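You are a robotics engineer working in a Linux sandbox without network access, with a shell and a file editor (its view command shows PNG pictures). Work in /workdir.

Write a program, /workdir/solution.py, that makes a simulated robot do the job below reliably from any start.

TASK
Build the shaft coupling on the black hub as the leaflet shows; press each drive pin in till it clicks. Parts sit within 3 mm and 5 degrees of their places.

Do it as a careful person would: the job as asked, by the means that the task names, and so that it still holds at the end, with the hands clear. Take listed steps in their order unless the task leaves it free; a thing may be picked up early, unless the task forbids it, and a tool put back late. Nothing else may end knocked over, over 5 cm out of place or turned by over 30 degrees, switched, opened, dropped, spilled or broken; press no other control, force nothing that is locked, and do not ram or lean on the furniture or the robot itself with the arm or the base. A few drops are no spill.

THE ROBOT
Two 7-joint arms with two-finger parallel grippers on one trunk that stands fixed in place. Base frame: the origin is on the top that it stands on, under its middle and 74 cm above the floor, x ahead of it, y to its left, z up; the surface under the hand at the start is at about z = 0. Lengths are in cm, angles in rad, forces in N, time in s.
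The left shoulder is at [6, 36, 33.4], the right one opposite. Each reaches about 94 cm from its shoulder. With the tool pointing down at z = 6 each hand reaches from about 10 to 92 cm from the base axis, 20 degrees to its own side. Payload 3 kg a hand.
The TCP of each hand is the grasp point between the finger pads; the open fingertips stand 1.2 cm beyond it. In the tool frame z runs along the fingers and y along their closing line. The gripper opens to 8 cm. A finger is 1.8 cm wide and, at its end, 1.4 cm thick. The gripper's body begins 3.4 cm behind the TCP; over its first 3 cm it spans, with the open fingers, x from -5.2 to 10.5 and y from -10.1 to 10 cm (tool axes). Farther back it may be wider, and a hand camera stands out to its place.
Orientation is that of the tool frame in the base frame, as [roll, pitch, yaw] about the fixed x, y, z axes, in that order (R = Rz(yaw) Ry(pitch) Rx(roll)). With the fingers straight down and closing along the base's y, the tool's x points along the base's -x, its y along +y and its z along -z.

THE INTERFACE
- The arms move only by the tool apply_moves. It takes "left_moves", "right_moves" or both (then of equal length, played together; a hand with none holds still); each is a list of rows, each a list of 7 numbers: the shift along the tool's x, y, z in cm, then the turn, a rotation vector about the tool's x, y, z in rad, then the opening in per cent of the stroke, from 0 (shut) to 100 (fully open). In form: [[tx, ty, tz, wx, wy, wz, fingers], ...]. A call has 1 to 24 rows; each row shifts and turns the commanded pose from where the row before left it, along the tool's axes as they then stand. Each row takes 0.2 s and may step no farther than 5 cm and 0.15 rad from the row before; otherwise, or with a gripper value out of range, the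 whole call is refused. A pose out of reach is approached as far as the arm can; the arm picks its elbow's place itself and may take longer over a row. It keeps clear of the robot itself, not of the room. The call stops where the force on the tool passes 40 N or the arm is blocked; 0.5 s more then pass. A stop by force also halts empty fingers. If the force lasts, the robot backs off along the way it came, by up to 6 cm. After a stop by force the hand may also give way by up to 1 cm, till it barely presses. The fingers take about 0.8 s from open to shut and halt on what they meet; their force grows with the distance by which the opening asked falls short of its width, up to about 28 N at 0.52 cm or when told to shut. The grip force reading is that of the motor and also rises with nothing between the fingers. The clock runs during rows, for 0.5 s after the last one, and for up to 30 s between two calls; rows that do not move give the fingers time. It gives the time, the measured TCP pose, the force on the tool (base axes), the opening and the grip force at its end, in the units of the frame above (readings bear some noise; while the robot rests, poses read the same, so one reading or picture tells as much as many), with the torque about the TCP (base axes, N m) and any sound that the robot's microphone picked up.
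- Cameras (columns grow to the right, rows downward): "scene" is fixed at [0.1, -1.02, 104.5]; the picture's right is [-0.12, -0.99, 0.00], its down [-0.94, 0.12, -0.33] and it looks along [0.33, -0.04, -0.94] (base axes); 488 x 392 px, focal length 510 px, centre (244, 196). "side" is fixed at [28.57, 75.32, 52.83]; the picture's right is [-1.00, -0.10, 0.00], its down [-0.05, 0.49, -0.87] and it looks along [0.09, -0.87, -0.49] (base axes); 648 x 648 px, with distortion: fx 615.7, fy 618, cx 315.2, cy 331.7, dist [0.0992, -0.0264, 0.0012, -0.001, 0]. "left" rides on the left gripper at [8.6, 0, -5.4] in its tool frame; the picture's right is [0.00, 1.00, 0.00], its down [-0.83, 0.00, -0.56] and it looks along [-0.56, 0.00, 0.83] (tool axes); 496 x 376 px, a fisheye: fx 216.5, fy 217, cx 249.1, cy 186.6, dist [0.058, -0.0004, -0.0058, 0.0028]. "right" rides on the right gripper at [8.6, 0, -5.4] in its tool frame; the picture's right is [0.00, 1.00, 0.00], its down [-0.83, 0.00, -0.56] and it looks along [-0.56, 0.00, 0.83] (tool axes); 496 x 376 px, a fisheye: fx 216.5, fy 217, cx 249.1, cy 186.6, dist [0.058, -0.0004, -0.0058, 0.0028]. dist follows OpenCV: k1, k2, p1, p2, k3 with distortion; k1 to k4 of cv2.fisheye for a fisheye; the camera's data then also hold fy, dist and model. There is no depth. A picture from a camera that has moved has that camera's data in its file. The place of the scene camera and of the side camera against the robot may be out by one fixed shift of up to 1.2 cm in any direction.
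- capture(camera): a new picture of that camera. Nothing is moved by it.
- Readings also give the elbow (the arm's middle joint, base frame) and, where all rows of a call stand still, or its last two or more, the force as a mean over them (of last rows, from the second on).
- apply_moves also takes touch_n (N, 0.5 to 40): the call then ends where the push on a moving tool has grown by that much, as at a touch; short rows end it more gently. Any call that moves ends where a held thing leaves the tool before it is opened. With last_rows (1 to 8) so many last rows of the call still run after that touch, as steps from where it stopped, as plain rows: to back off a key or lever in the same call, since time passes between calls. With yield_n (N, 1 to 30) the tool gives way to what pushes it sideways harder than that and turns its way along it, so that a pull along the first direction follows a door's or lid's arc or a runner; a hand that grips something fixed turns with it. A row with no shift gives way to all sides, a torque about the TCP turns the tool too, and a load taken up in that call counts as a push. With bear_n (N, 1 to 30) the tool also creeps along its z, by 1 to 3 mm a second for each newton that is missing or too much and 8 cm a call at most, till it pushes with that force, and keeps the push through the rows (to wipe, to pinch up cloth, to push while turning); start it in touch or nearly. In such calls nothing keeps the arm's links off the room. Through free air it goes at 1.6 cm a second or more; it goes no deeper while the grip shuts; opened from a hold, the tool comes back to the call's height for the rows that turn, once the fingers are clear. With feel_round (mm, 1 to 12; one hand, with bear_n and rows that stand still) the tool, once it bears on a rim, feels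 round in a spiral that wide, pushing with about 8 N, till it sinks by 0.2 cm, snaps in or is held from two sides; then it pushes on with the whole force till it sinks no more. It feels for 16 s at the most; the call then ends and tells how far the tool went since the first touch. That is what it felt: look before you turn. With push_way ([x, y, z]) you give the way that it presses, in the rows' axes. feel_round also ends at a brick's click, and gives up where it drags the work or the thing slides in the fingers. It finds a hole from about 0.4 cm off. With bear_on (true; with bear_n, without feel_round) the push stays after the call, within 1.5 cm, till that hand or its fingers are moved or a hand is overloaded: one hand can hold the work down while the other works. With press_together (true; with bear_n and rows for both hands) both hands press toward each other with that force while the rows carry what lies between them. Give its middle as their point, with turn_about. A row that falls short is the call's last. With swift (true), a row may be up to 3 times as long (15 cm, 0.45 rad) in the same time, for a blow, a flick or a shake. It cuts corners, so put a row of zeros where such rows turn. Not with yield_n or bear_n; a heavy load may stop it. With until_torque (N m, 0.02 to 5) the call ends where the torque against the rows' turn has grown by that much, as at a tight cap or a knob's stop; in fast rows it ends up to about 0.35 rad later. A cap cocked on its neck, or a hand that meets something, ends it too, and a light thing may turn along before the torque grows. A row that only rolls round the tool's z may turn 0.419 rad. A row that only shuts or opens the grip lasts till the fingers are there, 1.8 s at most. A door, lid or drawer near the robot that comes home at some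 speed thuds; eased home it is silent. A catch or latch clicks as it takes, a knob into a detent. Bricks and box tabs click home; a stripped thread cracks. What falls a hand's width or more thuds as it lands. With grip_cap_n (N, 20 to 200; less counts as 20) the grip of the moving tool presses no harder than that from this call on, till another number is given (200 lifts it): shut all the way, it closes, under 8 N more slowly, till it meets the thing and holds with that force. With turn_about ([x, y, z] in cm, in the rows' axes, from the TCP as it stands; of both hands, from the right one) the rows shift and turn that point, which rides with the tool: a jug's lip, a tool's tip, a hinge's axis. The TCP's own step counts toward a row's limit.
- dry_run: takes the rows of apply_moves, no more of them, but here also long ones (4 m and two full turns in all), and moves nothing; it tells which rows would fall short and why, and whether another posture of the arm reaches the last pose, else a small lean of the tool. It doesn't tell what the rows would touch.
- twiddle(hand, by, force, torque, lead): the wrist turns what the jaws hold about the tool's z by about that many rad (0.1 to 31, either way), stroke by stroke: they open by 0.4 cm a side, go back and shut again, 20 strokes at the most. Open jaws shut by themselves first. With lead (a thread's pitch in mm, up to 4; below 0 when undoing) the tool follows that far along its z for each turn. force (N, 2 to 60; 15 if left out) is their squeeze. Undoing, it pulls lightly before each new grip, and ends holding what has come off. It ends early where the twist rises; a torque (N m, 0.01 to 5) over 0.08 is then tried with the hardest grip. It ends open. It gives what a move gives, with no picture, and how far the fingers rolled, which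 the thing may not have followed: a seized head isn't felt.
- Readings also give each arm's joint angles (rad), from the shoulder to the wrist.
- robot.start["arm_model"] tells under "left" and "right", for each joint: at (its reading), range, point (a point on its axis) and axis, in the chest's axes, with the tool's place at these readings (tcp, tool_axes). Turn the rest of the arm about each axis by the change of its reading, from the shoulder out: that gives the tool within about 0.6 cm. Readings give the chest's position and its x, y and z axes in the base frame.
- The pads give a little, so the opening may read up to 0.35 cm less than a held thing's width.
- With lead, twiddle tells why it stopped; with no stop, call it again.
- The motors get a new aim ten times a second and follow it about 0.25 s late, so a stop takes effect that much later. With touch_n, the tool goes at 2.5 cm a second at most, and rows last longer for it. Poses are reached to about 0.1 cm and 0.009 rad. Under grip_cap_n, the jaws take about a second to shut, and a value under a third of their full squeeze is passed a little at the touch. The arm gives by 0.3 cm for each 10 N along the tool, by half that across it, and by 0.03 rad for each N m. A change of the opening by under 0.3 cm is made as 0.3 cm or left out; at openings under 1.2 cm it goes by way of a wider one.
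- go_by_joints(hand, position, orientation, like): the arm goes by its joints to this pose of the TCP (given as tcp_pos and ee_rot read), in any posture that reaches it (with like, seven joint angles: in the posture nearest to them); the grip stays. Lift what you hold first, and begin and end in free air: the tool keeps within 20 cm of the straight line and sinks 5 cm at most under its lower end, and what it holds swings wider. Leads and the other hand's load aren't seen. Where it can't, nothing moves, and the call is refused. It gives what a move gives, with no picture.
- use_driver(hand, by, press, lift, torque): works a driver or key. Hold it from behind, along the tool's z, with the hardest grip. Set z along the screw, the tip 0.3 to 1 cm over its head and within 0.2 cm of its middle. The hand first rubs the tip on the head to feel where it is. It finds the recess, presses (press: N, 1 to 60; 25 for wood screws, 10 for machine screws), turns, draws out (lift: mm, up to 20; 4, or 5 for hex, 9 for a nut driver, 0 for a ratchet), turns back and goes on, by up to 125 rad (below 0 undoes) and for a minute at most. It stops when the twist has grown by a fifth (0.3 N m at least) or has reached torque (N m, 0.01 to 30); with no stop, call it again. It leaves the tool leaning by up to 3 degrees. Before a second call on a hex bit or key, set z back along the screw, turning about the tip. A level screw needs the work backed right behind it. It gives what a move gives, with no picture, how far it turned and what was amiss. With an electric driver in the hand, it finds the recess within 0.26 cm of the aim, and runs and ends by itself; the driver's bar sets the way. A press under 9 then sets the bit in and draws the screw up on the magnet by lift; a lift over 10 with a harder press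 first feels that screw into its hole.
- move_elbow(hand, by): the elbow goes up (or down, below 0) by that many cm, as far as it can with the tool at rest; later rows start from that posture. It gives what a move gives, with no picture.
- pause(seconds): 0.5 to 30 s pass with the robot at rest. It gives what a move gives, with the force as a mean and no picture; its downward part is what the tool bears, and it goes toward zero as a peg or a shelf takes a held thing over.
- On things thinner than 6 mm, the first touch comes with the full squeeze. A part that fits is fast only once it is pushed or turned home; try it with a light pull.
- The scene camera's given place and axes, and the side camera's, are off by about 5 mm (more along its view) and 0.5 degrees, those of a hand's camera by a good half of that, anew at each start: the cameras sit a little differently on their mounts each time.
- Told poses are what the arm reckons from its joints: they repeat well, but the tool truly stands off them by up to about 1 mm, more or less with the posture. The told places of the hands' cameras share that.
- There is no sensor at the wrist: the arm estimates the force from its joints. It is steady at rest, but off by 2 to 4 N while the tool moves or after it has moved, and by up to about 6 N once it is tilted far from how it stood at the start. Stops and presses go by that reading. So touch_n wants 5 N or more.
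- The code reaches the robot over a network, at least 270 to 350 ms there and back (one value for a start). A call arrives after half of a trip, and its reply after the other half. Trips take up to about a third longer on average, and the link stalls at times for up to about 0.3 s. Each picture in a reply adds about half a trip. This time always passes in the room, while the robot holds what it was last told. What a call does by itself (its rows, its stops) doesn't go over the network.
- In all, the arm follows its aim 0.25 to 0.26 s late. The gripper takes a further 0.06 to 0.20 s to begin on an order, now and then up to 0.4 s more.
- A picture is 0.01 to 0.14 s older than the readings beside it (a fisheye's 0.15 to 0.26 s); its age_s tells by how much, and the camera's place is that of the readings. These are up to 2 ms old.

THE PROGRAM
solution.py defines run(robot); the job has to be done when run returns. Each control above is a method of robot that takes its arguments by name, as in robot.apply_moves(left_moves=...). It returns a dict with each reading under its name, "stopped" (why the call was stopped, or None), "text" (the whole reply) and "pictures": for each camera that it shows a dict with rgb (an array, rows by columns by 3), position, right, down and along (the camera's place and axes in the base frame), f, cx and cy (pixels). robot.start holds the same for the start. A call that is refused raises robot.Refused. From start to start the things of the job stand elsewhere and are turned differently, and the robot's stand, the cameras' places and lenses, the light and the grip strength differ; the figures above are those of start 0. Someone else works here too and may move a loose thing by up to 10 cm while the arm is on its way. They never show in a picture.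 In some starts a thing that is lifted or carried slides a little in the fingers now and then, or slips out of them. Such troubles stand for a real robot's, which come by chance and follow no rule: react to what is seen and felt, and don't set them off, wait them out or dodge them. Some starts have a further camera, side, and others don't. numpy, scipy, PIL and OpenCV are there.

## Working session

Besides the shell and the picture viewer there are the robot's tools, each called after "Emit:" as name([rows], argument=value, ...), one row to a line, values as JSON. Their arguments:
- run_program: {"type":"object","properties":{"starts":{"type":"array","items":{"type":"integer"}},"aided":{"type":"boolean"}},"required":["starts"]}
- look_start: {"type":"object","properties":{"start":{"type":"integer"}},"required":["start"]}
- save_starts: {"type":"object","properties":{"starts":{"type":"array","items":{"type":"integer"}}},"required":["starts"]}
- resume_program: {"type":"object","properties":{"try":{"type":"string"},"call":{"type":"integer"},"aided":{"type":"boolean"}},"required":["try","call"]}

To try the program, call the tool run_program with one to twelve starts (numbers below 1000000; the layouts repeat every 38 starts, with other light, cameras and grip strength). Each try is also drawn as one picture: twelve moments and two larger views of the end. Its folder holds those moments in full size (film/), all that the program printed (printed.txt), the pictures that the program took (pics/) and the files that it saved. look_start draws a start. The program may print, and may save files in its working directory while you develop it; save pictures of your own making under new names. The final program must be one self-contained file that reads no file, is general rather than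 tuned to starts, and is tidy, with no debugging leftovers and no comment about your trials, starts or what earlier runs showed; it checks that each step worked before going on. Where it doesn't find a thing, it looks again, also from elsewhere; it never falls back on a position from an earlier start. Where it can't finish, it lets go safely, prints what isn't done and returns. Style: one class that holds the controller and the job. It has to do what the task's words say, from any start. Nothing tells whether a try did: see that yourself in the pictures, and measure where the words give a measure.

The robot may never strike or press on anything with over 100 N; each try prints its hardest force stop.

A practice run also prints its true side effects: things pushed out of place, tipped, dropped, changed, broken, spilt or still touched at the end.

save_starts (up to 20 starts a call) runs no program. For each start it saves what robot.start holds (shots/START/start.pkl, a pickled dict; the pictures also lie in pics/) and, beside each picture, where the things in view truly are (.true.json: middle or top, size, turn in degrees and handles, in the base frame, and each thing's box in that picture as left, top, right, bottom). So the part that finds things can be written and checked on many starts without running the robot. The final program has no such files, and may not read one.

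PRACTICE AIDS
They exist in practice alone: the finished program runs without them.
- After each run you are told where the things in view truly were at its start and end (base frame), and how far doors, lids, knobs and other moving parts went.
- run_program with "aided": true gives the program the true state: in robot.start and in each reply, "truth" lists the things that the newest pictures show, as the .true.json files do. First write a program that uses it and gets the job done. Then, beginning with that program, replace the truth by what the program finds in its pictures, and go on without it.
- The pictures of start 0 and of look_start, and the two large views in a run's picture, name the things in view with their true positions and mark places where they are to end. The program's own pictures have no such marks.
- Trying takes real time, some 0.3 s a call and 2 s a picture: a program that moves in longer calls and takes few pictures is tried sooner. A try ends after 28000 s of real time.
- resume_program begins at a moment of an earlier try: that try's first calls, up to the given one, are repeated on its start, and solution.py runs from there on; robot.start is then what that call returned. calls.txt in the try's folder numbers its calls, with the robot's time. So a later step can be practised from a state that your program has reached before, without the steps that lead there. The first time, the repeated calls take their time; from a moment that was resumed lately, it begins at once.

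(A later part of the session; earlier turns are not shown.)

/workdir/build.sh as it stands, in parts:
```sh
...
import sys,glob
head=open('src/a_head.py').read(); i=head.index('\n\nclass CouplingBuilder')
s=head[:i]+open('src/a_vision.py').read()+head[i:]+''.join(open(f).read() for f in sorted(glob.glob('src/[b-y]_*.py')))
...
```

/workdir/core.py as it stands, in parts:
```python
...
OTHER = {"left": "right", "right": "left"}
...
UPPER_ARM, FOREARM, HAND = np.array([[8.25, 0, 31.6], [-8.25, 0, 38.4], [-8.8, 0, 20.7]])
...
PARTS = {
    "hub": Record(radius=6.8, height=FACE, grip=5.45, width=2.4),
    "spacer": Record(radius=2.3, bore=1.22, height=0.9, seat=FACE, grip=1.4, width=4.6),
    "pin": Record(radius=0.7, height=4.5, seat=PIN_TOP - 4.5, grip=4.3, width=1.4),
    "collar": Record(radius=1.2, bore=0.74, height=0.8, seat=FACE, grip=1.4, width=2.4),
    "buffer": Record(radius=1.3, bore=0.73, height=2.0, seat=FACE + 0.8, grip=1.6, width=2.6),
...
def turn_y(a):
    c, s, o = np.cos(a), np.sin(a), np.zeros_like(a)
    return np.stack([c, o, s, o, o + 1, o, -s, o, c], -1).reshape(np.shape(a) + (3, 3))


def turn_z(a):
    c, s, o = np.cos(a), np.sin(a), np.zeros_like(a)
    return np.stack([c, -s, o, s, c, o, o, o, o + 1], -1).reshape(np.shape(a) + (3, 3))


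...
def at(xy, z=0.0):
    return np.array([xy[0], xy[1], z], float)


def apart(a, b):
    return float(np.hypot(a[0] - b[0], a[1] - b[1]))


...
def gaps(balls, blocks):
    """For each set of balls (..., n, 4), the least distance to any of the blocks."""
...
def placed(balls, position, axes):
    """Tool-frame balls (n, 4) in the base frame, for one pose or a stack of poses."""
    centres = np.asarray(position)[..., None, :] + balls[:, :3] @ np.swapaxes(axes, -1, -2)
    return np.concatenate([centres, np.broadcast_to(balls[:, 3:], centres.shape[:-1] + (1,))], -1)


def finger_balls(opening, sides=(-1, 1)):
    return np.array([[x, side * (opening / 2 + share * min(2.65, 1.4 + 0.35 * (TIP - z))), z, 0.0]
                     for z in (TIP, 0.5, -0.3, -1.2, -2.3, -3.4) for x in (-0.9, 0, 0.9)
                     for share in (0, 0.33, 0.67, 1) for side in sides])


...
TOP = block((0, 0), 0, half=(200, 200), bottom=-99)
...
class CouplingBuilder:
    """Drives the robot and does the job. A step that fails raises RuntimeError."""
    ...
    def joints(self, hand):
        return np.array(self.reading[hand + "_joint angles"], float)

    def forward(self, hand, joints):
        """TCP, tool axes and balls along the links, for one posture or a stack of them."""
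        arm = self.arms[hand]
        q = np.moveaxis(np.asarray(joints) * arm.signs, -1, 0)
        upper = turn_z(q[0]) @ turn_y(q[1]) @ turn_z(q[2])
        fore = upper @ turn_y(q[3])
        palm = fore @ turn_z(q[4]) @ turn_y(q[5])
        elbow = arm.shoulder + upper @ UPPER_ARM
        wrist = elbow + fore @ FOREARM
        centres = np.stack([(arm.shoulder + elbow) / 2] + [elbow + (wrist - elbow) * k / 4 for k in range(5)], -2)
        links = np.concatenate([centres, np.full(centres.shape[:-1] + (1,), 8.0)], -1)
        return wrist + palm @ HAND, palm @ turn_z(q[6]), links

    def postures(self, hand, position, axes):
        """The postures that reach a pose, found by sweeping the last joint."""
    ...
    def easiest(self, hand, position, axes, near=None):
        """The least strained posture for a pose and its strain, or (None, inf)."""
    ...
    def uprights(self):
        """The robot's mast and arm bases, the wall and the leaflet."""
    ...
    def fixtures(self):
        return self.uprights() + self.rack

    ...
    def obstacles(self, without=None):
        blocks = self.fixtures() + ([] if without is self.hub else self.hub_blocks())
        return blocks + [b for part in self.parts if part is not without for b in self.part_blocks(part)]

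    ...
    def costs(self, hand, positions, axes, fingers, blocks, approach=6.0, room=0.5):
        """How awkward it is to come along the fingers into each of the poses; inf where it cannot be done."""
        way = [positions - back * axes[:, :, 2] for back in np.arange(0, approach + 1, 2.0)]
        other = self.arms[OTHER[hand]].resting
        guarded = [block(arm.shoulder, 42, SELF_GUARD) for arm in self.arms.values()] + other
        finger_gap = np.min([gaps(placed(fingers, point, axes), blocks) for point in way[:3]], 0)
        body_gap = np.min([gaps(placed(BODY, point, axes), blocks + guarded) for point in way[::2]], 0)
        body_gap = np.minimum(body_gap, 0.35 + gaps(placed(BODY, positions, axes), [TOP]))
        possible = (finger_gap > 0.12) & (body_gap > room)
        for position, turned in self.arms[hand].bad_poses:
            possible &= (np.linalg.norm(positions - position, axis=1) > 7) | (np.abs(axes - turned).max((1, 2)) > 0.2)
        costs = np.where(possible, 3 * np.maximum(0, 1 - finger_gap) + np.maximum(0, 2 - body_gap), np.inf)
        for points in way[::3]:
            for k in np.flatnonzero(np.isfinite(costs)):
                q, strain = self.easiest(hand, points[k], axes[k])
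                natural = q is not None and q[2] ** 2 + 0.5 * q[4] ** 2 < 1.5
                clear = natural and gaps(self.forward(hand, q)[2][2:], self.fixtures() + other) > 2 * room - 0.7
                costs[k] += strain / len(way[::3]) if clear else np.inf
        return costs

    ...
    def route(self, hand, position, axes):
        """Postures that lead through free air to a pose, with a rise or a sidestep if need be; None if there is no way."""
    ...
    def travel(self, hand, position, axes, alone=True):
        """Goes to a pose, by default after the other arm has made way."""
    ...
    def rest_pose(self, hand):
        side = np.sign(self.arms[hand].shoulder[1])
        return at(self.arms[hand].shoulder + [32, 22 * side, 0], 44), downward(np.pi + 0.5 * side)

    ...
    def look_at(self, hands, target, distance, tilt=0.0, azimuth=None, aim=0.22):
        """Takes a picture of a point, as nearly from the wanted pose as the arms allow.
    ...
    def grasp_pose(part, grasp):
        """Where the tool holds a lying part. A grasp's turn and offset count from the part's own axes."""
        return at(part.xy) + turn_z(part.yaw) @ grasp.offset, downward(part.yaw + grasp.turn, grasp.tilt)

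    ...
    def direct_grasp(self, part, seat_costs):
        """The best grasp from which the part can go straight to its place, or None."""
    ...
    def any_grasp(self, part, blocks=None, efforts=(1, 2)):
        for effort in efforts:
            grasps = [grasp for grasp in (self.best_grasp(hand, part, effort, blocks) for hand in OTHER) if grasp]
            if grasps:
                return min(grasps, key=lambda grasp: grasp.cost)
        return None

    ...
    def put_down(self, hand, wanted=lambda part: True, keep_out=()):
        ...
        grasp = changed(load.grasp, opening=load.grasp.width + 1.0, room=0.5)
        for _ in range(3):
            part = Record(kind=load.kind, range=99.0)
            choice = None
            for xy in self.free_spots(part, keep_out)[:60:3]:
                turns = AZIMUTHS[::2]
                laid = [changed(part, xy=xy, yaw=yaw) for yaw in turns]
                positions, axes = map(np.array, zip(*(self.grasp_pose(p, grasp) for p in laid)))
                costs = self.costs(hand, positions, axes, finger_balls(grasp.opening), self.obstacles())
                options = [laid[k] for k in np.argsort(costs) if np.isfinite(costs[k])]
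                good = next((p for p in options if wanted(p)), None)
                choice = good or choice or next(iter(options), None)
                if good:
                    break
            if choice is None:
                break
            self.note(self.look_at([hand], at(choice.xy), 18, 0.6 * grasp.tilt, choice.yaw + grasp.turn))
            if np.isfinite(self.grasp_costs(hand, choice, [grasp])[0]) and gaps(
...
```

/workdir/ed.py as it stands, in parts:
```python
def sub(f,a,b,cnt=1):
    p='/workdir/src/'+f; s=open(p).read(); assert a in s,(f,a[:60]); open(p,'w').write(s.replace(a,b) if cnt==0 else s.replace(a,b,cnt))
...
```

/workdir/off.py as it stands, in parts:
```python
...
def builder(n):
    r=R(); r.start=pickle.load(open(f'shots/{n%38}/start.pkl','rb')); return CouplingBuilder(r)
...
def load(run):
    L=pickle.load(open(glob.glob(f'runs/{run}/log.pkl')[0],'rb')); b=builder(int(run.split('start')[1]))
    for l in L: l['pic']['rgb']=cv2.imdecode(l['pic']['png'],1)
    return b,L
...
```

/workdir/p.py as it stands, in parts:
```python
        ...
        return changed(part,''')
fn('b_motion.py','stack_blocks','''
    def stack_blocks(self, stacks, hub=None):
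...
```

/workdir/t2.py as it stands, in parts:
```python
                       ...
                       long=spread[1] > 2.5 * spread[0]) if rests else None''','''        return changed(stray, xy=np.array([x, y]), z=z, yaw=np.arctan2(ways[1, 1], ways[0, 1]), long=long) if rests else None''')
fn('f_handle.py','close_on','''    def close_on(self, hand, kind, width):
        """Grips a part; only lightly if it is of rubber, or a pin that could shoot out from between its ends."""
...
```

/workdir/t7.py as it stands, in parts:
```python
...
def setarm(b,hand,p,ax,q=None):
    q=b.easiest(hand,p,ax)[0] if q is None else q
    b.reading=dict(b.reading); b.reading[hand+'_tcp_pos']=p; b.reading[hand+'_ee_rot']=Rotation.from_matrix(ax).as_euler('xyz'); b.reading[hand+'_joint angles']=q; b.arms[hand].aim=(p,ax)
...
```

View /workdir/v/b.png

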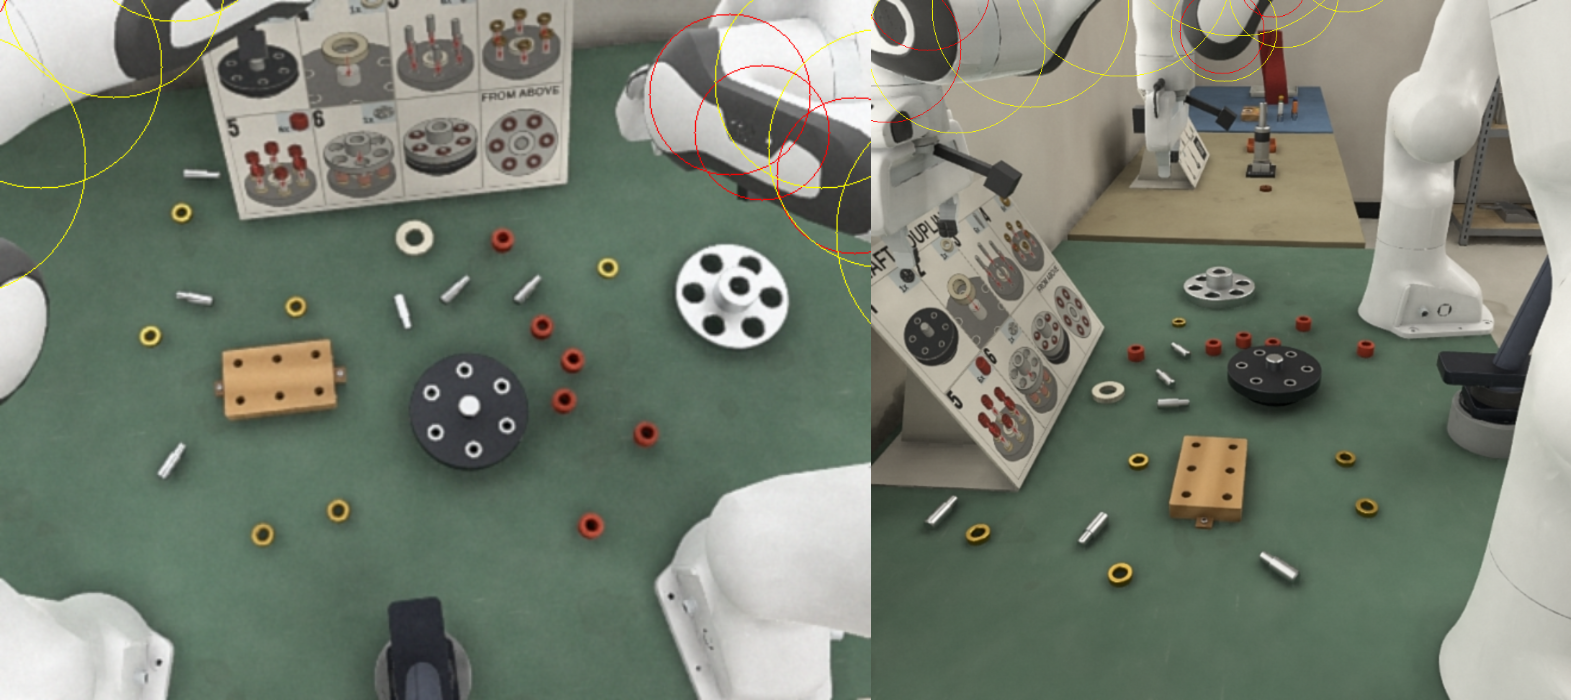

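```bash
cd /workdir && cp core.py core_old.py && cat > e5.py <<'EOF'
from ed import *
sub('a_head.py','''LENS = ''','''SIDE_PLATE = np.array([[0, 7, 0, 6], [0, 8, -10, 5]])  # balls on the forearm's bulge, counted from the wrist
LENS = ''')
sub('b_motion.py','''        palm = fore @ turn_z(q[4]) @ turn_y(q[5])
''','''        rolled = fore @ turn_z(q[4])
        palm = rolled @ turn_y(q[5])
''')
sub('b_motion.py','''        return wrist + palm @ HAND, palm @ turn_z(q[6]), links
''','''        return wrist + palm @ HAND, palm @ turn_z(q[6]), np.concatenate([links, placed(SIDE_PLATE, wrist, rolled)], -2)
''')
sub('b_motion.py','self.fixtures() + other) > 2 * room - 0.7','blocks + other + [TOP]) > 2 * room - 0.7')
sub('f_handle.py','finger_balls(grasp.opening), self.obstacles())\n','finger_balls(grasp.opening), self.obstacles(), approach=12.0)\n')
EOF
python3 e5.py && ./build.sh && cat t5.py && cat > t17.py <<'EOF'
from off import *
import re
rows=[]
for d in sorted(glob.glob('runs/02[3-7]_start*')):
    try: L=pickle.load(open(d+'/log.pkl','rb')); lines=open(d+'/out.txt').read().splitlines()
    except FileNotFoundError: continue
    b=builder(int(d.split('start')[1])); ns=np.array([l['n'] for l in L])
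    for l in lines:
        m=re.match(r'(\d+) [\d.]+ (\S+follow) ([lr]) .* w [\d.]+ [\d.]+ \[([^\]]*)\]',l)
        if not m: continue
        k=np.searchsorted(ns,int(m.group(1)))
        if k<17 or k>=len(L): continue
        for kk,x in L[k]['state'].items():
            if kk!='arms': setattr(b,kk,x)
        h={'l':'left','r':'right'}[m.group(3)]; q=np.array(m.group(4).split(),float)
        links=b.forward(h,q)[2]; O=b.obstacles()+[TOP]
        new,old=gaps(links[6:],O),gaps(links[2:6],O)
        if min(new,old)<1.5:
            g=[gaps(links[6:],[o]) for o in O]
            print(d[5:],m.group(1),m.group(2)[-50:],h,q,'plate',new.round(1),'old',old.round(1),'block',int(np.argmin(g)))
        rows.append((new,old))
rows=np.array(rows); print(len(rows),(rows[:,0]<3).sum(),(rows[:,1]<3).sum())
EOF
python3 t17.py | cut -c1-190 | tail -70
```

```text
from t3 import *
import sys
from multiprocessing import Pool
def follow(hand,s,g):
    p,ax,_=b.forward(hand,g); setarm(b,hand,p,ax,g); b.arms[hand].parked=False; return True
b.follow=follow; b.look=lambda h:None
b.stacks=[['pin']]*3+[[]]*3+[['spacer']]
def one(seed):
    rng=np.random.default_rng(seed)
    b.hub=Record(kind='hub',xy=np.array([rng.uniform(22,30),rng.uniform(-9,9)]),yaw=0.)
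    while True:
        part=Record(kind=rng.choice(['pin','pin','collar','buffer']),xy=np.array([rng.uniform(-2,14),rng.uniform(-28,28)]),yaw=rng.uniform(-3.14,3.14))
        b.parts=[]
        if gaps(np.r_[part.xy,1,3.5][None],b.obstacles())>0: break
    b.parts=[part]
    for h in OTHER: setarm(b,h,*b.rest_pose(h)); b.arms[h].parked=True; b.arms[h].bad_poses=[]; b.arms[h].opening=8.; b.arms[h].load=None
    out=[]
    for k in range(6):
        g=b.any_grasp(part)
        if not g: out.append('nograsp'); break
        h=g.hand; tilt=max(g.tilt,0)
        try:
            st='look'; b.look_at([h],at(part.xy,.8),13+2*PARTS[part.kind].radius+6*tilt,tilt,part.yaw+g.turn)
            p,ax=b.grasp_pose(part,g); b.arms[h].opening=g.opening
            st='go'; b.travel(h,p-5.5*ax[:,2],ax)
            q=p-ax[:,2]*(10.5-p[2])/-ax[2,2]; qq=b.easiest(h,q,ax,b.joints(h))[0]
            if qq is not None: setarm(b,h,q,ax,qq)
            b.parts=[]
            out.append('ok' if b.route(h,*b.rest_pose(h)) else 'creep'); break
        except RuntimeError: out.append(st)
    return seed,part.kind,part.xy.round(0),out
if __name__=='__main__':
    t=time.time(); res=Pool(2).map(one,range(int(sys.argv[1])),4)
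    print(collections.Counter(' '.join(r[3]) for r in res),time.time()-t)
    for r in res:
        if r[3]!=['ok'] and len(sys.argv)>2: print(r)
023_start74 1931 rch/rescue/rescue/look_round/look_at/travel/follow left [ 0.2 -0.3  0.8  3.   0.5  0.5 -0.6] plate 3.3 old 0.3 block 6
023_start74 2063 rch/rescue/rescue/look_round/look_at/travel/follow left [ 1.7 -0.3 -0.1  2.6 -0.3  0.6 -2.4] plate 9.7 old 1.3 block 2
023_start74 2079 rch/rescue/rescue/look_round/look_at/travel/follow left [ 1.6 -0.4 -0.9  3.  -0.6  0.5  0.5] plate 31.6 old 0.4 block 2
023_start74 2132 rch/rescue/rescue/look_round/look_at/travel/follow left [ 0.6 -0.3 -0.7  3.  -0.4  0.5  0.5] plate 37.0 old 0.4 block 4
023_start74 2214 rch/rescue/rescue/look_round/look_at/travel/follow left [ 0.8 -0.3 -0.8  3.  -0.5  0.5  0.3] plate 34.5 old 0.3 block 4
023_start75 469 rsist/persist/fit/fetch/pick/look_at/travel/follow right [ 1.4  0.2 -0.   2.6  0.   0.4 -1.2] plate -0.3 old 4.6 block 2
023_start76 385 rsist/persist/fit/fetch/pick/look_at/travel/follow left [ 1.3 -0.1 -0.   3.  -0.   0.3 -1.3] plate 8.4 old 0.3 block 6
023_start76 409 rsist/persist/fit/fetch/pick/look_at/travel/follow right [ 1.4  0.1 -0.   2.7 -0.   0.4 -2.3] plate 0.1 old 4.9 block 2
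023_start76 738 rsist/persist/fit/fetch/pick/look_at/travel/follow right [-0.1 -0.6 -0.1  3.  -0.   0.7 -2.5] plate 5.7 old -0.9 block 8
023_start80 193 rsist/persist/fit/fetch/pick/look_at/travel/follow left [-1.  -0.1  1.   3.   0.3  0.3  1.3] plate 6.2 old 0.3 block 6
023_start80 238 rsist/persist/fit/fetch/pick/look_at/travel/follow left [ 0.7 -0.1 -0.9  3.  -0.3  0.3 -2.9] plate 38.4 old 0.3 block 4
024_start100 212 persist/fit/fetch/set_aside/pick/travel/follow left [ 1.5  0.4 -1.3  3.   0.7  0.3 -1.6] plate 3.4 old 1.2 block 6
024_start100 335 persist/fit/fetch/pick/look_at/travel/follow right [ 1.4  0.2  0.1  2.5 -0.   0.5 -2.7] plate -2.5 old 1.9 block 2
024_start100 382 ist/fit/fetch/set_aside/pick/look_at/travel/follow right [ 1.6  0.2 -0.2  2.6 -0.6  0.1 -2.2] plate 1.1 old 4.6 block 2
024_start100 385 persist/fit/fetch/set_aside/pick/travel/follow right [ 1.6  0.4 -0.2  2.5 -0.2  0.1 -2.6] plate -0.8 old 4.2 block 2
024_start102 396 persist/fit/fetch/pick/look_at/travel/follow right [ 1.4  0.2  0.   2.5 -0.   0.4 -2.5] plate 1.1 old 5.5 block 2
024_start102 399 persist/fit/fetch/pick/travel/follow right [ 1.4  0.4 -0.   2.4 -0.   0.4 -1.2] plate 1.4 old 5.4 block 2
024_start103 68 t/fit/fetch/seat/look_at_hub/look_at/travel/follow left [ 1.9 -0.4 -1.   3.  -0.7  0.5 -1.9] plate 26.1 old 0.3 block 2
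024_start103 605 persist/fit/fetch/seat/travel/follow left [ 0.  -0.2  1.2  3.   0.6  0.3 -2.9] plate 3.6 old 0.3 block 6
024_start103 619 persist/fit/fetch/pick/look_at/travel/follow left [ 1.1  0.2  0.4  2.6 -0.2  0.4 -3.1] plate 10.0 old 1.2 block 2
024_start103 730 t/fit/fetch/seat/look_at_hub/look_at/travel/follow left [ 2.  -0.6 -1.   3.  -0.8  0.7 -1.5] plate 12.5 old 0.3 block 6
024_start104 372 t/fit/fetch/seat/look_at_hub/look_at/travel/follow left [ 1.9 -0.3 -0.8  3.  -0.5  0.4 -1.7] plate 11.3 old 0.3 block 6
024_start104 374 persist/fit/fetch/seat/travel/follow left [ 0.5 -0.1  0.8  3.   0.3  0.3 -2.2] plate 6.2 old 0.3 block 6
024_start104 570 persist/fit/fetch/pick/look_at/travel/follow left [ 1.1  0.2  0.4  2.6 -0.2  0.4 -3.1] plate 10.0 old 1.2 block 2
024_start104 582 persist/fit/fetch/seat/travel/follow left [ 1.  -0.1 -0.1  3.  -0.   0.3 -0.7] plate 8.4 old 0.3 block 6
024_start104 712 t/fit/fetch/seat/look_at_hub/look_at/travel/follow right [ 1.5  0.1 -0.1  2.6  0.   0.5 -1.5] plate 0.3 old 5.2 block 2
024_start105 118 persist/fit/fetch/pick/travel/follow left [ 0.   0.1 -0.2  3.   0.1  0.1 -1.8] plate 7.7 old 0.8 block 6
024_start105 202 persist/fit/fetch/pick/look_at/travel/follow right [ 1.4  0.3  0.1  2.5 -0.   0.4 -1.6] plate -3.3 old 1.2 block 2
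024_start106 146 persist/fit/fetch/set_aside/pick/travel/follow right [ 1.5  0.3 -0.1  2.6 -0.3 -0.1 -2.8] plate -0.5 old 4.1 block 2
024_start106 349 persist/fit/fetch/pick/look_at/travel/follow right [ 0.8 -0.   0.6  2.6  0.   0.6 -2.3] plate 0.9 old 5.8 block 2
024_start106 350 persist/fit/fetch/pick/look_at/travel/follow right [ 1.4  0.2 -0.   2.6  0.   0.4 -2.3] plate -0.3 old 4.6 block 2
024_start107 129 persist/fit/fetch/pick/travel/follow right [ 1.5  0.3 -0.1  2.6  0.   0.3 -2. ] plate -0.9 old 4.1 block 2
024_start107 377 ist/fit/fetch/set_aside/pick/look_at/travel/follow right [ 1.5  0.2 -0.1  2.6 -0.   0.1 -3. ] plate -0.3 old 4.6 block 2
024_start107 380 persist/fit/fetch/set_aside/pick/travel/follow right [ 1.4  0.4 -0.   2.4 -0.   0.1 -3. ] plate 1.4 old 5.4 block 2
024_start108 218 fit/fetch/set_aside/put_down/look_at/travel/follow right [-0.1 -0.3  0.9  3.   0.5  0.4 -2.6] plate 17.4 old 0.3 block 2
024_start111 64 persist/fit/fetch/pick/travel/follow right [ 1.4  0.4  0.   2.4 -0.   0.4 -0. ] plate 1.3 old 5.4 block 2
024_start111 459 t/fit/fetch/seat/look_at_hub/look_at/travel/follow left [ 1.7 -0.2 -0.6  3.  -1.3  0.3 -1.4] plate 18.1 old 0.3 block 2
027_start124 125 persist/clear_hands/put_down/travel/follow right [1.2 1.  0.1 1.2 0.1 1.9 0.2] plate 1.1 old 6.0 block 6
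027_start124 362 persist/fit/fetch/pick/look_at/travel/follow left [ 0.1 -0.1  0.   3.  -0.   0.3 -1.8] plate 36.5 old 0.2 block 4
027_start125 71 fit/fetch/pick/look_at/travel/follow/follow/follow right [ 1.7  0.1 -0.3  2.6  0.   0.5 -1.5] plate 0.3 old 5.2 block 2
027_start125 72 ch/pick/look_at/travel/follow/follow/follow/follow right [ 1.5  0.1 -0.   2.6 -0.   0.5 -1.9] plate -3.2 old 1.7 block 2
027_start125 77 persist/fit/fetch/pick/travel/follow right [ 1.5  0.3 -0.   2.4  0.   0.4 -0.4] plate -1.9 old 2.5 block 2
027_start125 383 ist/fit/fetch/set_aside/pick/look_at/travel/follow right [ 1.5  0.3 -0.1  2.6 -0.1  0.1 -2.9] plate -0.9 old 4.1 block 2
027_start125 386 persist/fit/fetch/set_aside/pick/travel/follow right [ 1.5  0.4 -0.1  2.4 -0.   0.1 -3. ] plate 1.0 old 5.1 block 2
027_start126 406 persist/fit/fetch/pick/look_at/travel/follow right [ 1.4  0.2  0.   2.5  0.   0.4 -2.5] plate 1.1 old 5.5 block 2
027_start126 409 persist/fit/fetch/pick/travel/follow right [ 1.4  0.4 -0.   2.4  0.   0.4 -2.1] plate 1.3 old 5.4 block 2
027_start126 429 persist/fit/fetch/pick/look_at/travel/follow right [ 0.5 -0.2  0.8  3.   0.3  0.3 -1.7] plate 6.3 old 0.3 block 2
027_start126 432 persist/fit/fetch/pick/travel/follow right [ 1.2  0.  -0.1  3.   0.1  0.1 -3. ] plate 9.7 old 0.4 block 2
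027_start127 42 persist/place_hub/travel/follow right [ 1.3  0.2  0.1  2.5 -0.   0.4 -2.8] plate 1.1 old 5.6 block 2
027_start127 54 ce_hub/calibrate/look_at_hub/look_at/travel/follow left [ 0.2 -0.4  0.9  3.   0.7  0.5  1.1] plate 1.3 old 0.4 block 6
027_start127 110 persist/fit/fetch/seat/travel/follow left [ 0.9 -0.2  0.   3.   0.   0.4  1.2] plate 7.7 old 0.4 block 6
027_start127 201 persist/fit/fetch/set_aside/pick/travel/follow left [-0.4 -0.   0.1  3.   0.1  0.4  0.1] plate 8.2 old 0.4 block 6
027_start127 372 t/fit/fetch/seat/look_at_hub/look_at/travel/follow right [ 1.3  0.1  0.1  2.6 -0.   0.5 -2.1] plate 0.4 old 5.2 block 2
027_start129 267 persist/fit/fetch/pick/look_at/travel/follow right [ 1.3  0.2  0.1  2.5 -0.   0.4 -3.1] plate 1.2 old 5.6 block 2
027_start129 512 t/fit/fetch/seat/look_at_hub/look_at/travel/follow right [ 1.5  0.  -0.1  2.6  0.   0.5 -1.3] plate 0.9 old 5.8 block 2
027_start129 559 t/fit/fetch/seat/look_at_hub/look_at/travel/follow left [ 1.8 -0.3 -0.8  3.  -0.5  0.4 -2.5] plate 11.3 old 0.3 block 6
027_start129 632 t/fit/fetch/seat/look_at_hub/look_at/travel/follow right [ 0.8 -0.2  0.6  2.6  0.1  0.7 -1.3] plate 1.2 old 6.0 block 2
027_start130 88 persist/fit/fetch/pick/look_at/travel/follow right [ 0.7  0.   0.7  2.6 -0.   0.5 -2.5] plate 0.9 old 5.8 block 2
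027_start130 89 persist/fit/fetch/pick/look_at/travel/follow right [ 1.3  0.2  0.1  2.6 -0.   0.4 -2.5] plate -0.2 old 4.6 block 2
027_start132 235 persist/fit/fetch/set_aside/pick/travel/follow right [ 1.2  1.   0.1  1.2 -0.1  0.9 -1.6] plate 1.1 old 6.0 block 6
027_start133 82 persist/place_hub/travel/follow right [ 1.4  0.  -0.   2.7 -0.   0.4 -1.9] plate 0.6 old 5.4 block 2
027_start133 199 t/fit/fetch/seat/look_at_hub/look_at/travel/follow left [ 2.  -0.4 -1.   3.  -0.7  0.5 -2.4] plate 12.5 old 0.3 block 6
027_start133 201 persist/fit/fetch/seat/travel/follow left [ 1.8 -0.3 -0.8  3.  -0.5  0.4 -2.6] plate 11.3 old 0.3 block 6
027_start133 550 t/fit/fetch/seat/look_at_hub/look_at/travel/follow left [ 2.  -0.4 -1.   3.  -0.7  0.5 -2.4] plate 12.5 old 0.3 block 6
027_start134 75 persist/fit/fetch/pick/look_at/travel/follow right [ 1.3  0.3  0.1  2.5 -0.   0.4 -2.1] plate 0.4 old 4.8 block 2
027_start134 104 persist/fit/fetch/pick/travel/follow right [ 2.1  0.6 -0.7  2.1  0.7  0.6  1.7] plate 4.7 old 0.1 block 6
027_start153 686 t/fit/fetch/seat/look_at_hub/look_at/travel/follow right [ 1.2  0.1  0.2  2.6 -0.   0.5 -2.2] plate 0.4 old 5.2 block 2
027_start153 688 persist/fit/fetch/seat/travel/follow right [ 1.3  0.2  0.1  2.5 -0.   0.4 -2.2] plate 1.1 old 5.6 block 2
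027_start153 733 t/fit/fetch/seat/look_at_hub/look_at/travel/follow left [ 0.9 -0.2 -0.   3.  -0.   0.4  1.1] plate 7.7 old 0.4 block 6
8989 145 586
```

```bash
cd /workdir && cat > t18.py <<'EOF'
from off import *
import re
rows=[]
for d in sorted(glob.glob('runs/02[1-7]_start*')):
    try: L=pickle.load(open(d+'/log.pkl','rb')); lines=open(d+'/out.txt').read().splitlines()
    except FileNotFoundError: continue
    b=builder(int(d.split('start')[1])); by={l['n']:l for l in L}
    for l in lines:
        m=re.match(r'(\d+) [\d.]+ (\S+follow) ([lr]) .* w [\d.]+ [\d.]+ \[([^\]]*)\]',l)
        if not m or int(m.group(1))+1 not in by: continue
        e=by[int(m.group(1))+1]; h=e['hand']; q0=np.array(m.group(4).split(),float)
        Q=b.postures(h,*e['pose'])
        if not len(Q): continue
        Q=Q[np.abs(Q-q0).max(1)<.09]
        if not len(Q): continue
        links=b.forward(h,Q)[2]; O=b.uprights()[:3]
        g=gaps(links[:,6:],O)
        if g.min()<0.8: print(d[5:],m.group(1),m.group(2)[-40:],h,q0,g.min().round(1),g.max().round(1),gaps(links[:,2:6],O).min().round(1),e['pose'][0],'short' if 'reach' in l else '')
EOF
python3 t18.py | cut -c1-190; cat t3.py | head -20; cp core.py core_new.py; python3 t5.py 160; cp core_old.py core.py; python3 t5.py 160; cp core_new.py core.py
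```

```text
021_start16 89 ist/fit/fetch/pick/look_at/travel/follow right [ 1.4  0.2  0.   2.6 -0.   0.4 -2.5] -0.4 -0.4 4.4 [13.29  7.78  9.5 ] 
021_start24 366 t/fit/fetch/set_aside/pick/travel/follow right [ 1.6  0.4 -0.2  2.4 -0.2  0.1 -2.6] -0.9 -0.5 3.9 [14.26 15.41  6.83] 
021_start29 137 tch/set_aside/pick/look_at/travel/follow right [ 2.   0.1 -0.6  2.7  0.2  0.3  1.7] -0.1 -0.1 4.8 [14.54  3.01  9.46] 
021_start29 140 t/fit/fetch/set_aside/pick/travel/follow right [ 1.3  0.3  0.1  2.4  0.1  0.6 -2.8] 0.5 0.5 4.1 [10.55  7.48  6.9 ] 
022_start0 374 scue/rescue/locate/look_at/travel/follow right [ 1.4 -0.2  0.1  2.8  0.   0.6 -2.7] -0.3 -0.3 3.1 [ 7.43  1.47 17.61] 
022_start0 471 scue/rescue/locate/look_at/travel/follow right [ 1.4 -0.3  0.1  2.8  0.5  0.9 -2.5] 0.5 0.5 5.0 [ 4.45 -4.28 17.59] 
022_start0 518 scue/rescue/locate/look_at/travel/follow right [ 1.4 -0.3  0.1  2.8  0.4  0.9 -2.5] 0.2 0.2 4.6 [ 4.38 -3.81 17.62] 
022_start31 247 ist/persist/fit/fetch/pick/travel/follow right [ 1.4  0.3 -0.   2.5  0.   0.3 -2. ] -0.8 -0.8 3.7 [12.76  9.78  6.83] 
022_start31 434 scue/rescue/locate/look_at/travel/follow right [ 1.5 -0.2  0.1  2.8  0.   0.6 -2.7] -0.1 -0.1 3.4 [ 7.86  1.56 17.65] 
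022_start31 465 scue/rescue/locate/look_at/travel/follow right [ 1.4 -0.2  0.1  2.8  0.   0.6 -2.7] -0.3 -0.3 3.3 [ 7.86  1.77 17.6 ] 
022_start31 530 scue/rescue/locate/look_at/travel/follow right [ 1.5 -0.2  0.1  2.8  0.   0.6 -2.7] -0.1 -0.1 3.4 [ 7.91  1.54 17.58] 
022_start31 588 scue/rescue/locate/look_at/travel/follow right [ 1.4 -0.2  0.1  2.8  0.   0.6 -2.7] -0.3 -0.3 3.2 [ 7.88  1.69 17.6 ] 
022_start33 439 ist/fit/fetch/pick/look_at/travel/follow right [ 1.4  0.2  0.   2.6 -0.   0.4 -1.7] -0.5 -0.5 4.4 [12.79  8.02 10.5 ] 
022_start35 320 t/fit/fetch/set_aside/pick/travel/follow right [ 1.3  0.2  0.   2.6 -0.   0.3  1.5] 0.2 0.2 5.1 [14.08  5.57  6.84] 
022_start35 597 scue/rescue/locate/look_at/travel/follow right [ 1.5 -0.2  0.   2.8  0.   0.6 -1.7] 0.8 0.8 4.7 [ 9.39  1.42 17.66] 
022_start36 63 ist/persist/fit/fetch/pick/travel/follow right [ 1.2  0.3  0.2  2.6 -0.2  0.3 -3.1] -0.6 -0.6 4.3 [12.14  8.6   6.85] 
022_start4 60 scue/rescue/locate/look_at/travel/follow right [ 1.4 -0.2  0.1  2.8  0.1  0.6 -2.7] -1.3 -1.3 2.5 [ 7.44  2.92 17.58] 
022_start4 81 sist/fit/find_lost/look_at/travel/follow left [ 2.  -0.2  0.3  2.7  0.1  1.5  0. ] -0.2 -0.2 3.3 [-7.6  20.35 19.35] 
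022_start4 112 scue/rescue/locate/look_at/travel/follow right [ 1.4 -0.3  0.1  2.8  0.   0.6 -2.5] 0.7 0.7 4.1 [ 8.39  0.65 17.64] 
022_start4 146 scue/rescue/locate/look_at/travel/follow right [ 1.4 -0.3  0.1  2.8  0.1  0.6 -2.5] 0.7 0.7 4.2 [ 8.33  0.61 17.63] 
022_start4 214 scue/rescue/locate/look_at/travel/follow right [ 1.4 -0.2  0.1  2.8  0.   0.6 -2.7] 0.1 0.1 3.5 [ 7.79  1.28 17.62] 
023_start49 79 ist/persist/fit/fetch/pick/travel/follow right [ 1.5  0.4  0.   2.4 -0.   0.4 -0.4] -1.1 -0.6 3.1 [11.39 12.89  6.9 ] 
023_start69 210 ist/persist/fit/fetch/pick/travel/follow right [ 1.5  0.3 -0.   2.6  0.   0.3 -2. ] -1.1 -1.1 3.7 [12.9   8.15  6.89] 
023_start69 580 tch/set_aside/pick/look_at/travel/follow right [ 1.5  0.2 -0.1  2.6 -0.   0.  -3. ] -0.9 -0.4 4.0 [14.18 11.26 10.31] 
023_start74 93 ist/persist/fit/fetch/pick/travel/follow right [ 1.2  0.3  0.2  2.6 -0.2  0.3 -3.1] -1.1 -0.6 3.8 [11.9   8.47  6.85] 
024_start100 335 ist/fit/fetch/pick/look_at/travel/follow right [ 1.4  0.2  0.1  2.5 -0.   0.5 -2.7] 0.3 0.3 4.5 [12.36 11.89 10.44] 
024_start100 385 t/fit/fetch/set_aside/pick/travel/follow right [ 1.6  0.4 -0.2  2.5 -0.2  0.1 -2.6] -0.9 -0.5 3.9 [14.32 15.32  6.93] 
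024_start105 202 ist/fit/fetch/pick/look_at/travel/follow right [ 1.4  0.3  0.1  2.5 -0.   0.4 -1.6] -1.2 -1.2 2.9 [10.52 12.02  9.42] 
024_start107 129 persist/fit/fetch/pick/travel/follow right [ 1.5  0.3 -0.1  2.6  0.   0.3 -2. ] -1.1 -1.1 3.7 [13.    8.1   6.89] 
024_start107 377 tch/set_aside/pick/look_at/travel/follow right [ 1.5  0.2 -0.1  2.6 -0.   0.1 -3. ] -0.8 -0.3 4.1 [14.24 11.33 10.37] 
027_start125 77 persist/fit/fetch/pick/travel/follow right [ 1.5  0.3 -0.   2.4  0.   0.4 -0.4] -1.2 -0.6 3.0 [11.28 12.82  6.89] 
027_start125 383 tch/set_aside/pick/look_at/travel/follow right [ 1.5  0.3 -0.1  2.6 -0.1  0.1 -2.9] -1.4 -0.4 3.5 [13.29 13.13 10.27] 
027_start125 386 t/fit/fetch/set_aside/pick/travel/follow right [ 1.5  0.4 -0.1  2.4 -0.   0.1 -3. ] 0.4 0.7 4.2 [14.68 18.13  6.88] 
027_start127 385 tch/set_aside/pick/look_at/travel/follow right [ 1.3  0.4  0.   2.6 -0.3 -0.5 -3.1] 0.0 0.0 2.8 [12.51 15.69  9.28] 
027_start130 89 ist/fit/fetch/pick/look_at/travel/follow right [ 1.3  0.2  0.1  2.6 -0.   0.4 -2.5] 0.2 0.2 5.1 [13.53  7.81  9.41] 
from off import *
import json
r=R(); r.start=pickle.load(open('shots/115/start.pkl','rb')); b=CouplingBuilder(r)
def setarm(b,hand,p,ax,q=None):
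    q=b.easiest(hand,p,ax)[0] if q is None else q
    b.reading=dict(b.reading); b.reading[hand+'_tcp_pos']=p; b.reading[hand+'_ee_rot']=Rotation.from_matrix(ax).as_euler('xyz'); b.reading[hand+'_joint angles']=q; b.arms[hand].aim=(p,ax)
CAM=np.array([[0,1,0],[-.83,0,-.56],[-.56,0,.83]]).T
def vw(name):
    d=json.load(open(f'runs/025_start115/pics/{name}.json')); d['rgb']=cv2.imread(f'runs/025_start115/pics/{name}.png')[...,::-1]
    A=np.array([d['right'],d['down'],d['along']]).T; ax=Rotation.from_matrix(A@np.linalg.inv(CAM)).as_matrix(); p=d['position']-ax@LENS
    h=name.split('_')[1]; setarm(b,h,p,ax); return b.view_of(h,d)
V=[vw(n.split('/')[-1][:-5]) for n in sorted(glob.glob('runs/025_start115/pics/0[0-2]*.json')) if '000' not in n][:8]
b.find_fixtures(V)
b.hub=Record(kind='hub',xy=np.array([20.7,9.5]),yaw=np.radians(-127))
b.stacks=[['pin']]*3+[[]]*3+[['spacer']]
setarm(b,'right',*b.rest_pose('right'))
v=vw('237_left'); b.note(v)
pin=b.nearest(b.parts,'pin',(5,18),6); print(pin,b.table,b.leaflet)
namespace(kind='pin', xy=array([ 3.196, 17.211]), yaw=np.float64(1.7886854202050966), rise=np.float64(3.2043013223072806e-06), fit=np.float64(1.2571401927592258), range=np.float64(22.40657174453365)) [[-12.75 -50.25]
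 [ 72.75  73.75]] [np.float64(70.4), np.float64(14.375), 0.0, 20, np.float64(21.125), 0.0, -9.0, 27.0, 0.5]
Counter({'ok': 131, 'nograsp': 9, 'go nograsp': 5, 'creep': 4, 'go ok': 4, 'go creep': 2, 'go go nograsp': 2, 'go go ok': 2, 'go go go creep': 1}) 108.36625027656555
namespace(kind='pin', xy=array([ 3.196, 17.211]), yaw=np.float64(1.7886854202050966), rise=np.float64(3.2043013223072806e-06), fit=np.float64(1.2571401927592258), range=np.float64(22.40657174453365)) [[-12.75 -50.25]
 [ 72.75  73.75]] [np.float64(70.4), np.float64(14.375), 0.0, 20, np.float64(21.125), 0.0, -9.0, 27.0, 0.5]
Counter({'ok': 133, 'nograsp': 9, 'go ok': 5, 'go nograsp': 5, 'creep': 4, 'go creep': 2, 'go go ok': 2}) 106.58284282684326
```

```bash
cd /workdir && nproc && cat > t19.py <<'EOF'
from t7 import *
import sys,copy
from multiprocessing import Pool
def one(d):
    L=pickle.load(open(d+'/log.pkl','rb')); b=builder(int(d.split('start')[1]))
    S=[l for l in L if '/fit/' in l['who']]
    if not S: return []
    st=S[0]['state']
    for k,x in copy.deepcopy(st).items(): setattr(b,k,x)
    def follow(hand,s,g):
        p,ax,_=b.forward(hand,g); setarm(b,hand,p,ax,g); b.arms[hand].parked=False; return True
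    b.follow=follow; b.look=lambda h:None; res=[]; parts=list(b.parts)
    for h in OTHER: b.arms[h].resting=builder(0).arms[h].resting
    for part in parts:
        if 20<part.xy[0]<b.leaflet[0]-28 and abs(part.xy[1])<22: continue
        b.stacks=[['pin']*(part.kind!='spacer')]*6+[['spacer']]
        order=['spacer','pin','collar','buffer','cover']
        b.parts=[p for p in parts if order.index(p.kind)>=order.index(part.kind)]
        for h in OTHER: setarm(b,h,*b.rest_pose(h)); b.arms[h].parked=True; b.arms[h].bad_poses=[]; b.arms[h].opening=8.; b.arms[h].load=None
        out=[]
        for k in range(5):
            g=b.direct_grasp(part,{'left':0,'right':0}); tag='D' if g else 'A'; g=g or b.any_grasp(part)
            if not g: out.append('nograsp'); break
            h=g.hand; tilt=max(g.tilt,0)
            try:
                s='look'; b.look_at([h],at(part.xy,.8),13+2*PARTS[part.kind].radius+6*tilt,tilt,part.yaw+g.turn)
                p,ax=b.grasp_pose(part,g); b.arms[h].opening=g.opening
                s='go'; b.travel(h,p-5.5*ax[:,2],ax)
                q=p-ax[:,2]*(10.5-p[2])/-ax[2,2]; qq=b.easiest(h,q,ax,b.joints(h))[0]
                if qq is not None: setarm(b,h,q,ax,qq)
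                out.append(tag+('ok' if b.route(h,*b.rest_pose(h)) else 'creep')); break
            except RuntimeError: out.append(s)
        res.append((d[5:],part.kind,tuple(part.xy.round(0).tolist()),' '.join(out)))
    return res
if __name__=='__main__':
    D={}
    for d in sorted(glob.glob('runs/02[1-7]_start*/log.pkl')): D[int(d.split('start')[1].split('/')[0])%38]=d[:-8]
    t=time.time(); res=sum(Pool(2).map(one,list(D.values()),1),[])
    print(len(D),collections.Counter(r[3] for r in res),time.time()-t); pickle.dump(res,open(sys.argv[1],'wb'))
EOF
timeout 570 python3 t19.py new.pkl
```

```text
2
34 Counter({'Dok': 270, 'Aok': 146, 'nograsp': 3}) 95.32915043830872
```

```bash
cd /workdir && cp core_old.py core.py; timeout 560 python3 t19.py old.pkl; cp core_new.py core.py; python3 -c "
import pickle
for a,b in zip(*(pickle.load(open(f,'rb')) for f in('old.pkl','new.pkl'))):
    if a[3]!=b[3] or 'nograsp' in a[3]: print(a,b[3])"
```

```text
34 Counter({'Dok': 278, 'Aok': 139, 'nograsp': 2}) 93.62163019180298
('021_start23', 'collar', (8.0, 9.0), 'Dok') Aok
('024_start100', 'pin', (51.0, 16.0), 'nograsp') nograsp
('023_start76', 'pin', (27.0, 26.0), 'Dok') Aok
('024_start104', 'collar', (17.0, 34.0), 'nograsp') nograsp
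('022_start3', 'collar', (30.0, 34.0), 'Dok') Aok
('024_start107', 'pin', (13.0, 8.0), 'Dok') Aok
('024_start108', 'pin', (34.0, 35.0), 'Dok') Aok
('024_start111', 'pin', (37.0, 29.0), 'Dok') Aok
('023_start74', 'pin', (12.0, 8.0), 'Dok') Aok
('023_start80', 'collar', (30.0, 35.0), 'Dok') Aok
('027_start125', 'pin', (18.0, 28.0), 'Aok') nograsp
```

```bash
cd /workdir && cat > t20.py <<'EOF'
from t7 import *
import copy,core_old
for run,xy in (('027_start125',(18,28)),('023_start76',(27,26)),('022_start3',(30,34)),('024_start111',(37,29)),('024_start107',(13,8))):
    L=pickle.load(open(f'runs/{run}/log.pkl','rb')); b=builder(int(run.split('start')[1])); o=core_old.CouplingBuilder(b.robot)
    st=[l for l in L if '/fit/' in l['who']][0]['state']
    for x in (b,o):
        for k,v in copy.deepcopy(st).items():
            if k!='arms': setattr(x,k,v)
        x.stacks=[['pin']]*6+[['spacer']]
    part=min(o.parts,key=lambda p:apart(p.xy,xy)); g=o.direct_grasp(part,{'left':0,'right':0}) or o.any_grasp(part)
    p,ax=o.grasp_pose(part,g); print(run,g)
    for back in (0,6):
        q=b.easiest(g.hand,p-back*ax[:,2],ax)[0]; links=b.forward(g.hand,q)[2][6:]
        O=b.obstacles()+b.arms[OTHER[g.hand]].resting+[TOP]; G=[gaps(links,[k]) for k in O]; print('  ',q,np.min(G).round(2),np.round(O[np.argmin(G)],1))
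EOF
python3 t20.py
```

```text
027_start125 namespace(hand='right', turn=3.141592653589793, tilt=-0.37, width=1.4, opening=2.9, room=0.5, offset=array([-1.6  ,  0.   ,  1.614]), cost=np.float64(5.326123182977843))
   [ 1.068  0.839  0.252  1.721  0.304  0.652 -1.9  ] -3.96 [ 6.  36.   0.   0.   0.  15.5 20.  42.   0. ]
   [ 1.129  0.711  0.143  1.747  0.405  0.763 -1.96 ] -2.75 [ 6.  36.   0.   0.   0.  15.5 20.  42.   0. ]
023_start76 namespace(hand='right', turn=0.0, tilt=0.0, width=1.4, opening=2.9, room=0.5, offset=array([0.4 , 0.  , 1.37]), cost=np.float64(0.002583783547745674))
   [ 1.206  0.8    0.034  1.757 -0.045  0.586 -1.237] -1.1 [ 6.  36.   0.   0.   0.  15.5 20.  42.   0. ]
   [ 1.198  0.673  0.045  1.797 -0.045  0.673 -1.237] -1.1 [ 6.  36.   0.   0.   0.  15.5 20.  42.   0. ]
022_start3 namespace(hand='right', turn=np.float64(1.3089969389957472), tilt=0.0, width=2.4, opening=3.9, room=0.5, offset=array([0. , 0. , 1.4]), cost=np.float64(0.08833194889705635))
   [ 1.11   1.07   0.186  1.243 -0.218  0.848 -3.105] -4.0 [ 6.  36.   0.   0.   0.  15.5 20.  42.   0. ]
   [ 1.093  0.952  0.206  1.297 -0.212  0.914 -3.105] -4.0 [ 6.  36.   0.   0.   0.  15.5 20.  42.   0. ]
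024_start111 namespace(hand='right', turn=0.0, tilt=0.0, width=1.4, opening=2.9, room=0.5, offset=array([0.4 , 0.  , 1.37]), cost=np.float64(1.0324181586337096))
   [ 1.561  1.086 -0.563  1.381  0.668  0.868  1.715] -1.88 [ 6.  36.   0.   0.   0.  15.5 20.  42.   0. ]
   [ 1.612  0.985 -0.633  1.429  0.655  0.943  1.715] -1.86 [ 6.  36.   0.   0.   0.  15.5 20.  42.   0. ]
024_start107 namespace(hand='right', turn=0.0, tilt=0.0, width=1.4, opening=2.9, room=0.5, offset=array([0.4 , 0.  , 1.37]), cost=np.float64(0.05188180678523646))
   [ 1.427  0.441 -0.011  2.525  0.026  0.175 -1.96 ] -1.87 [  1.7   0.    0.    0.    0.    2.5  -9.  100.   -0.2]
   [ 1.45   0.252 -0.034  2.57   0.027  0.32  -1.96 ] -0.87 [  1.7   0.    0.    0.    0.    2.5  -9.  100.   -0.2]
```

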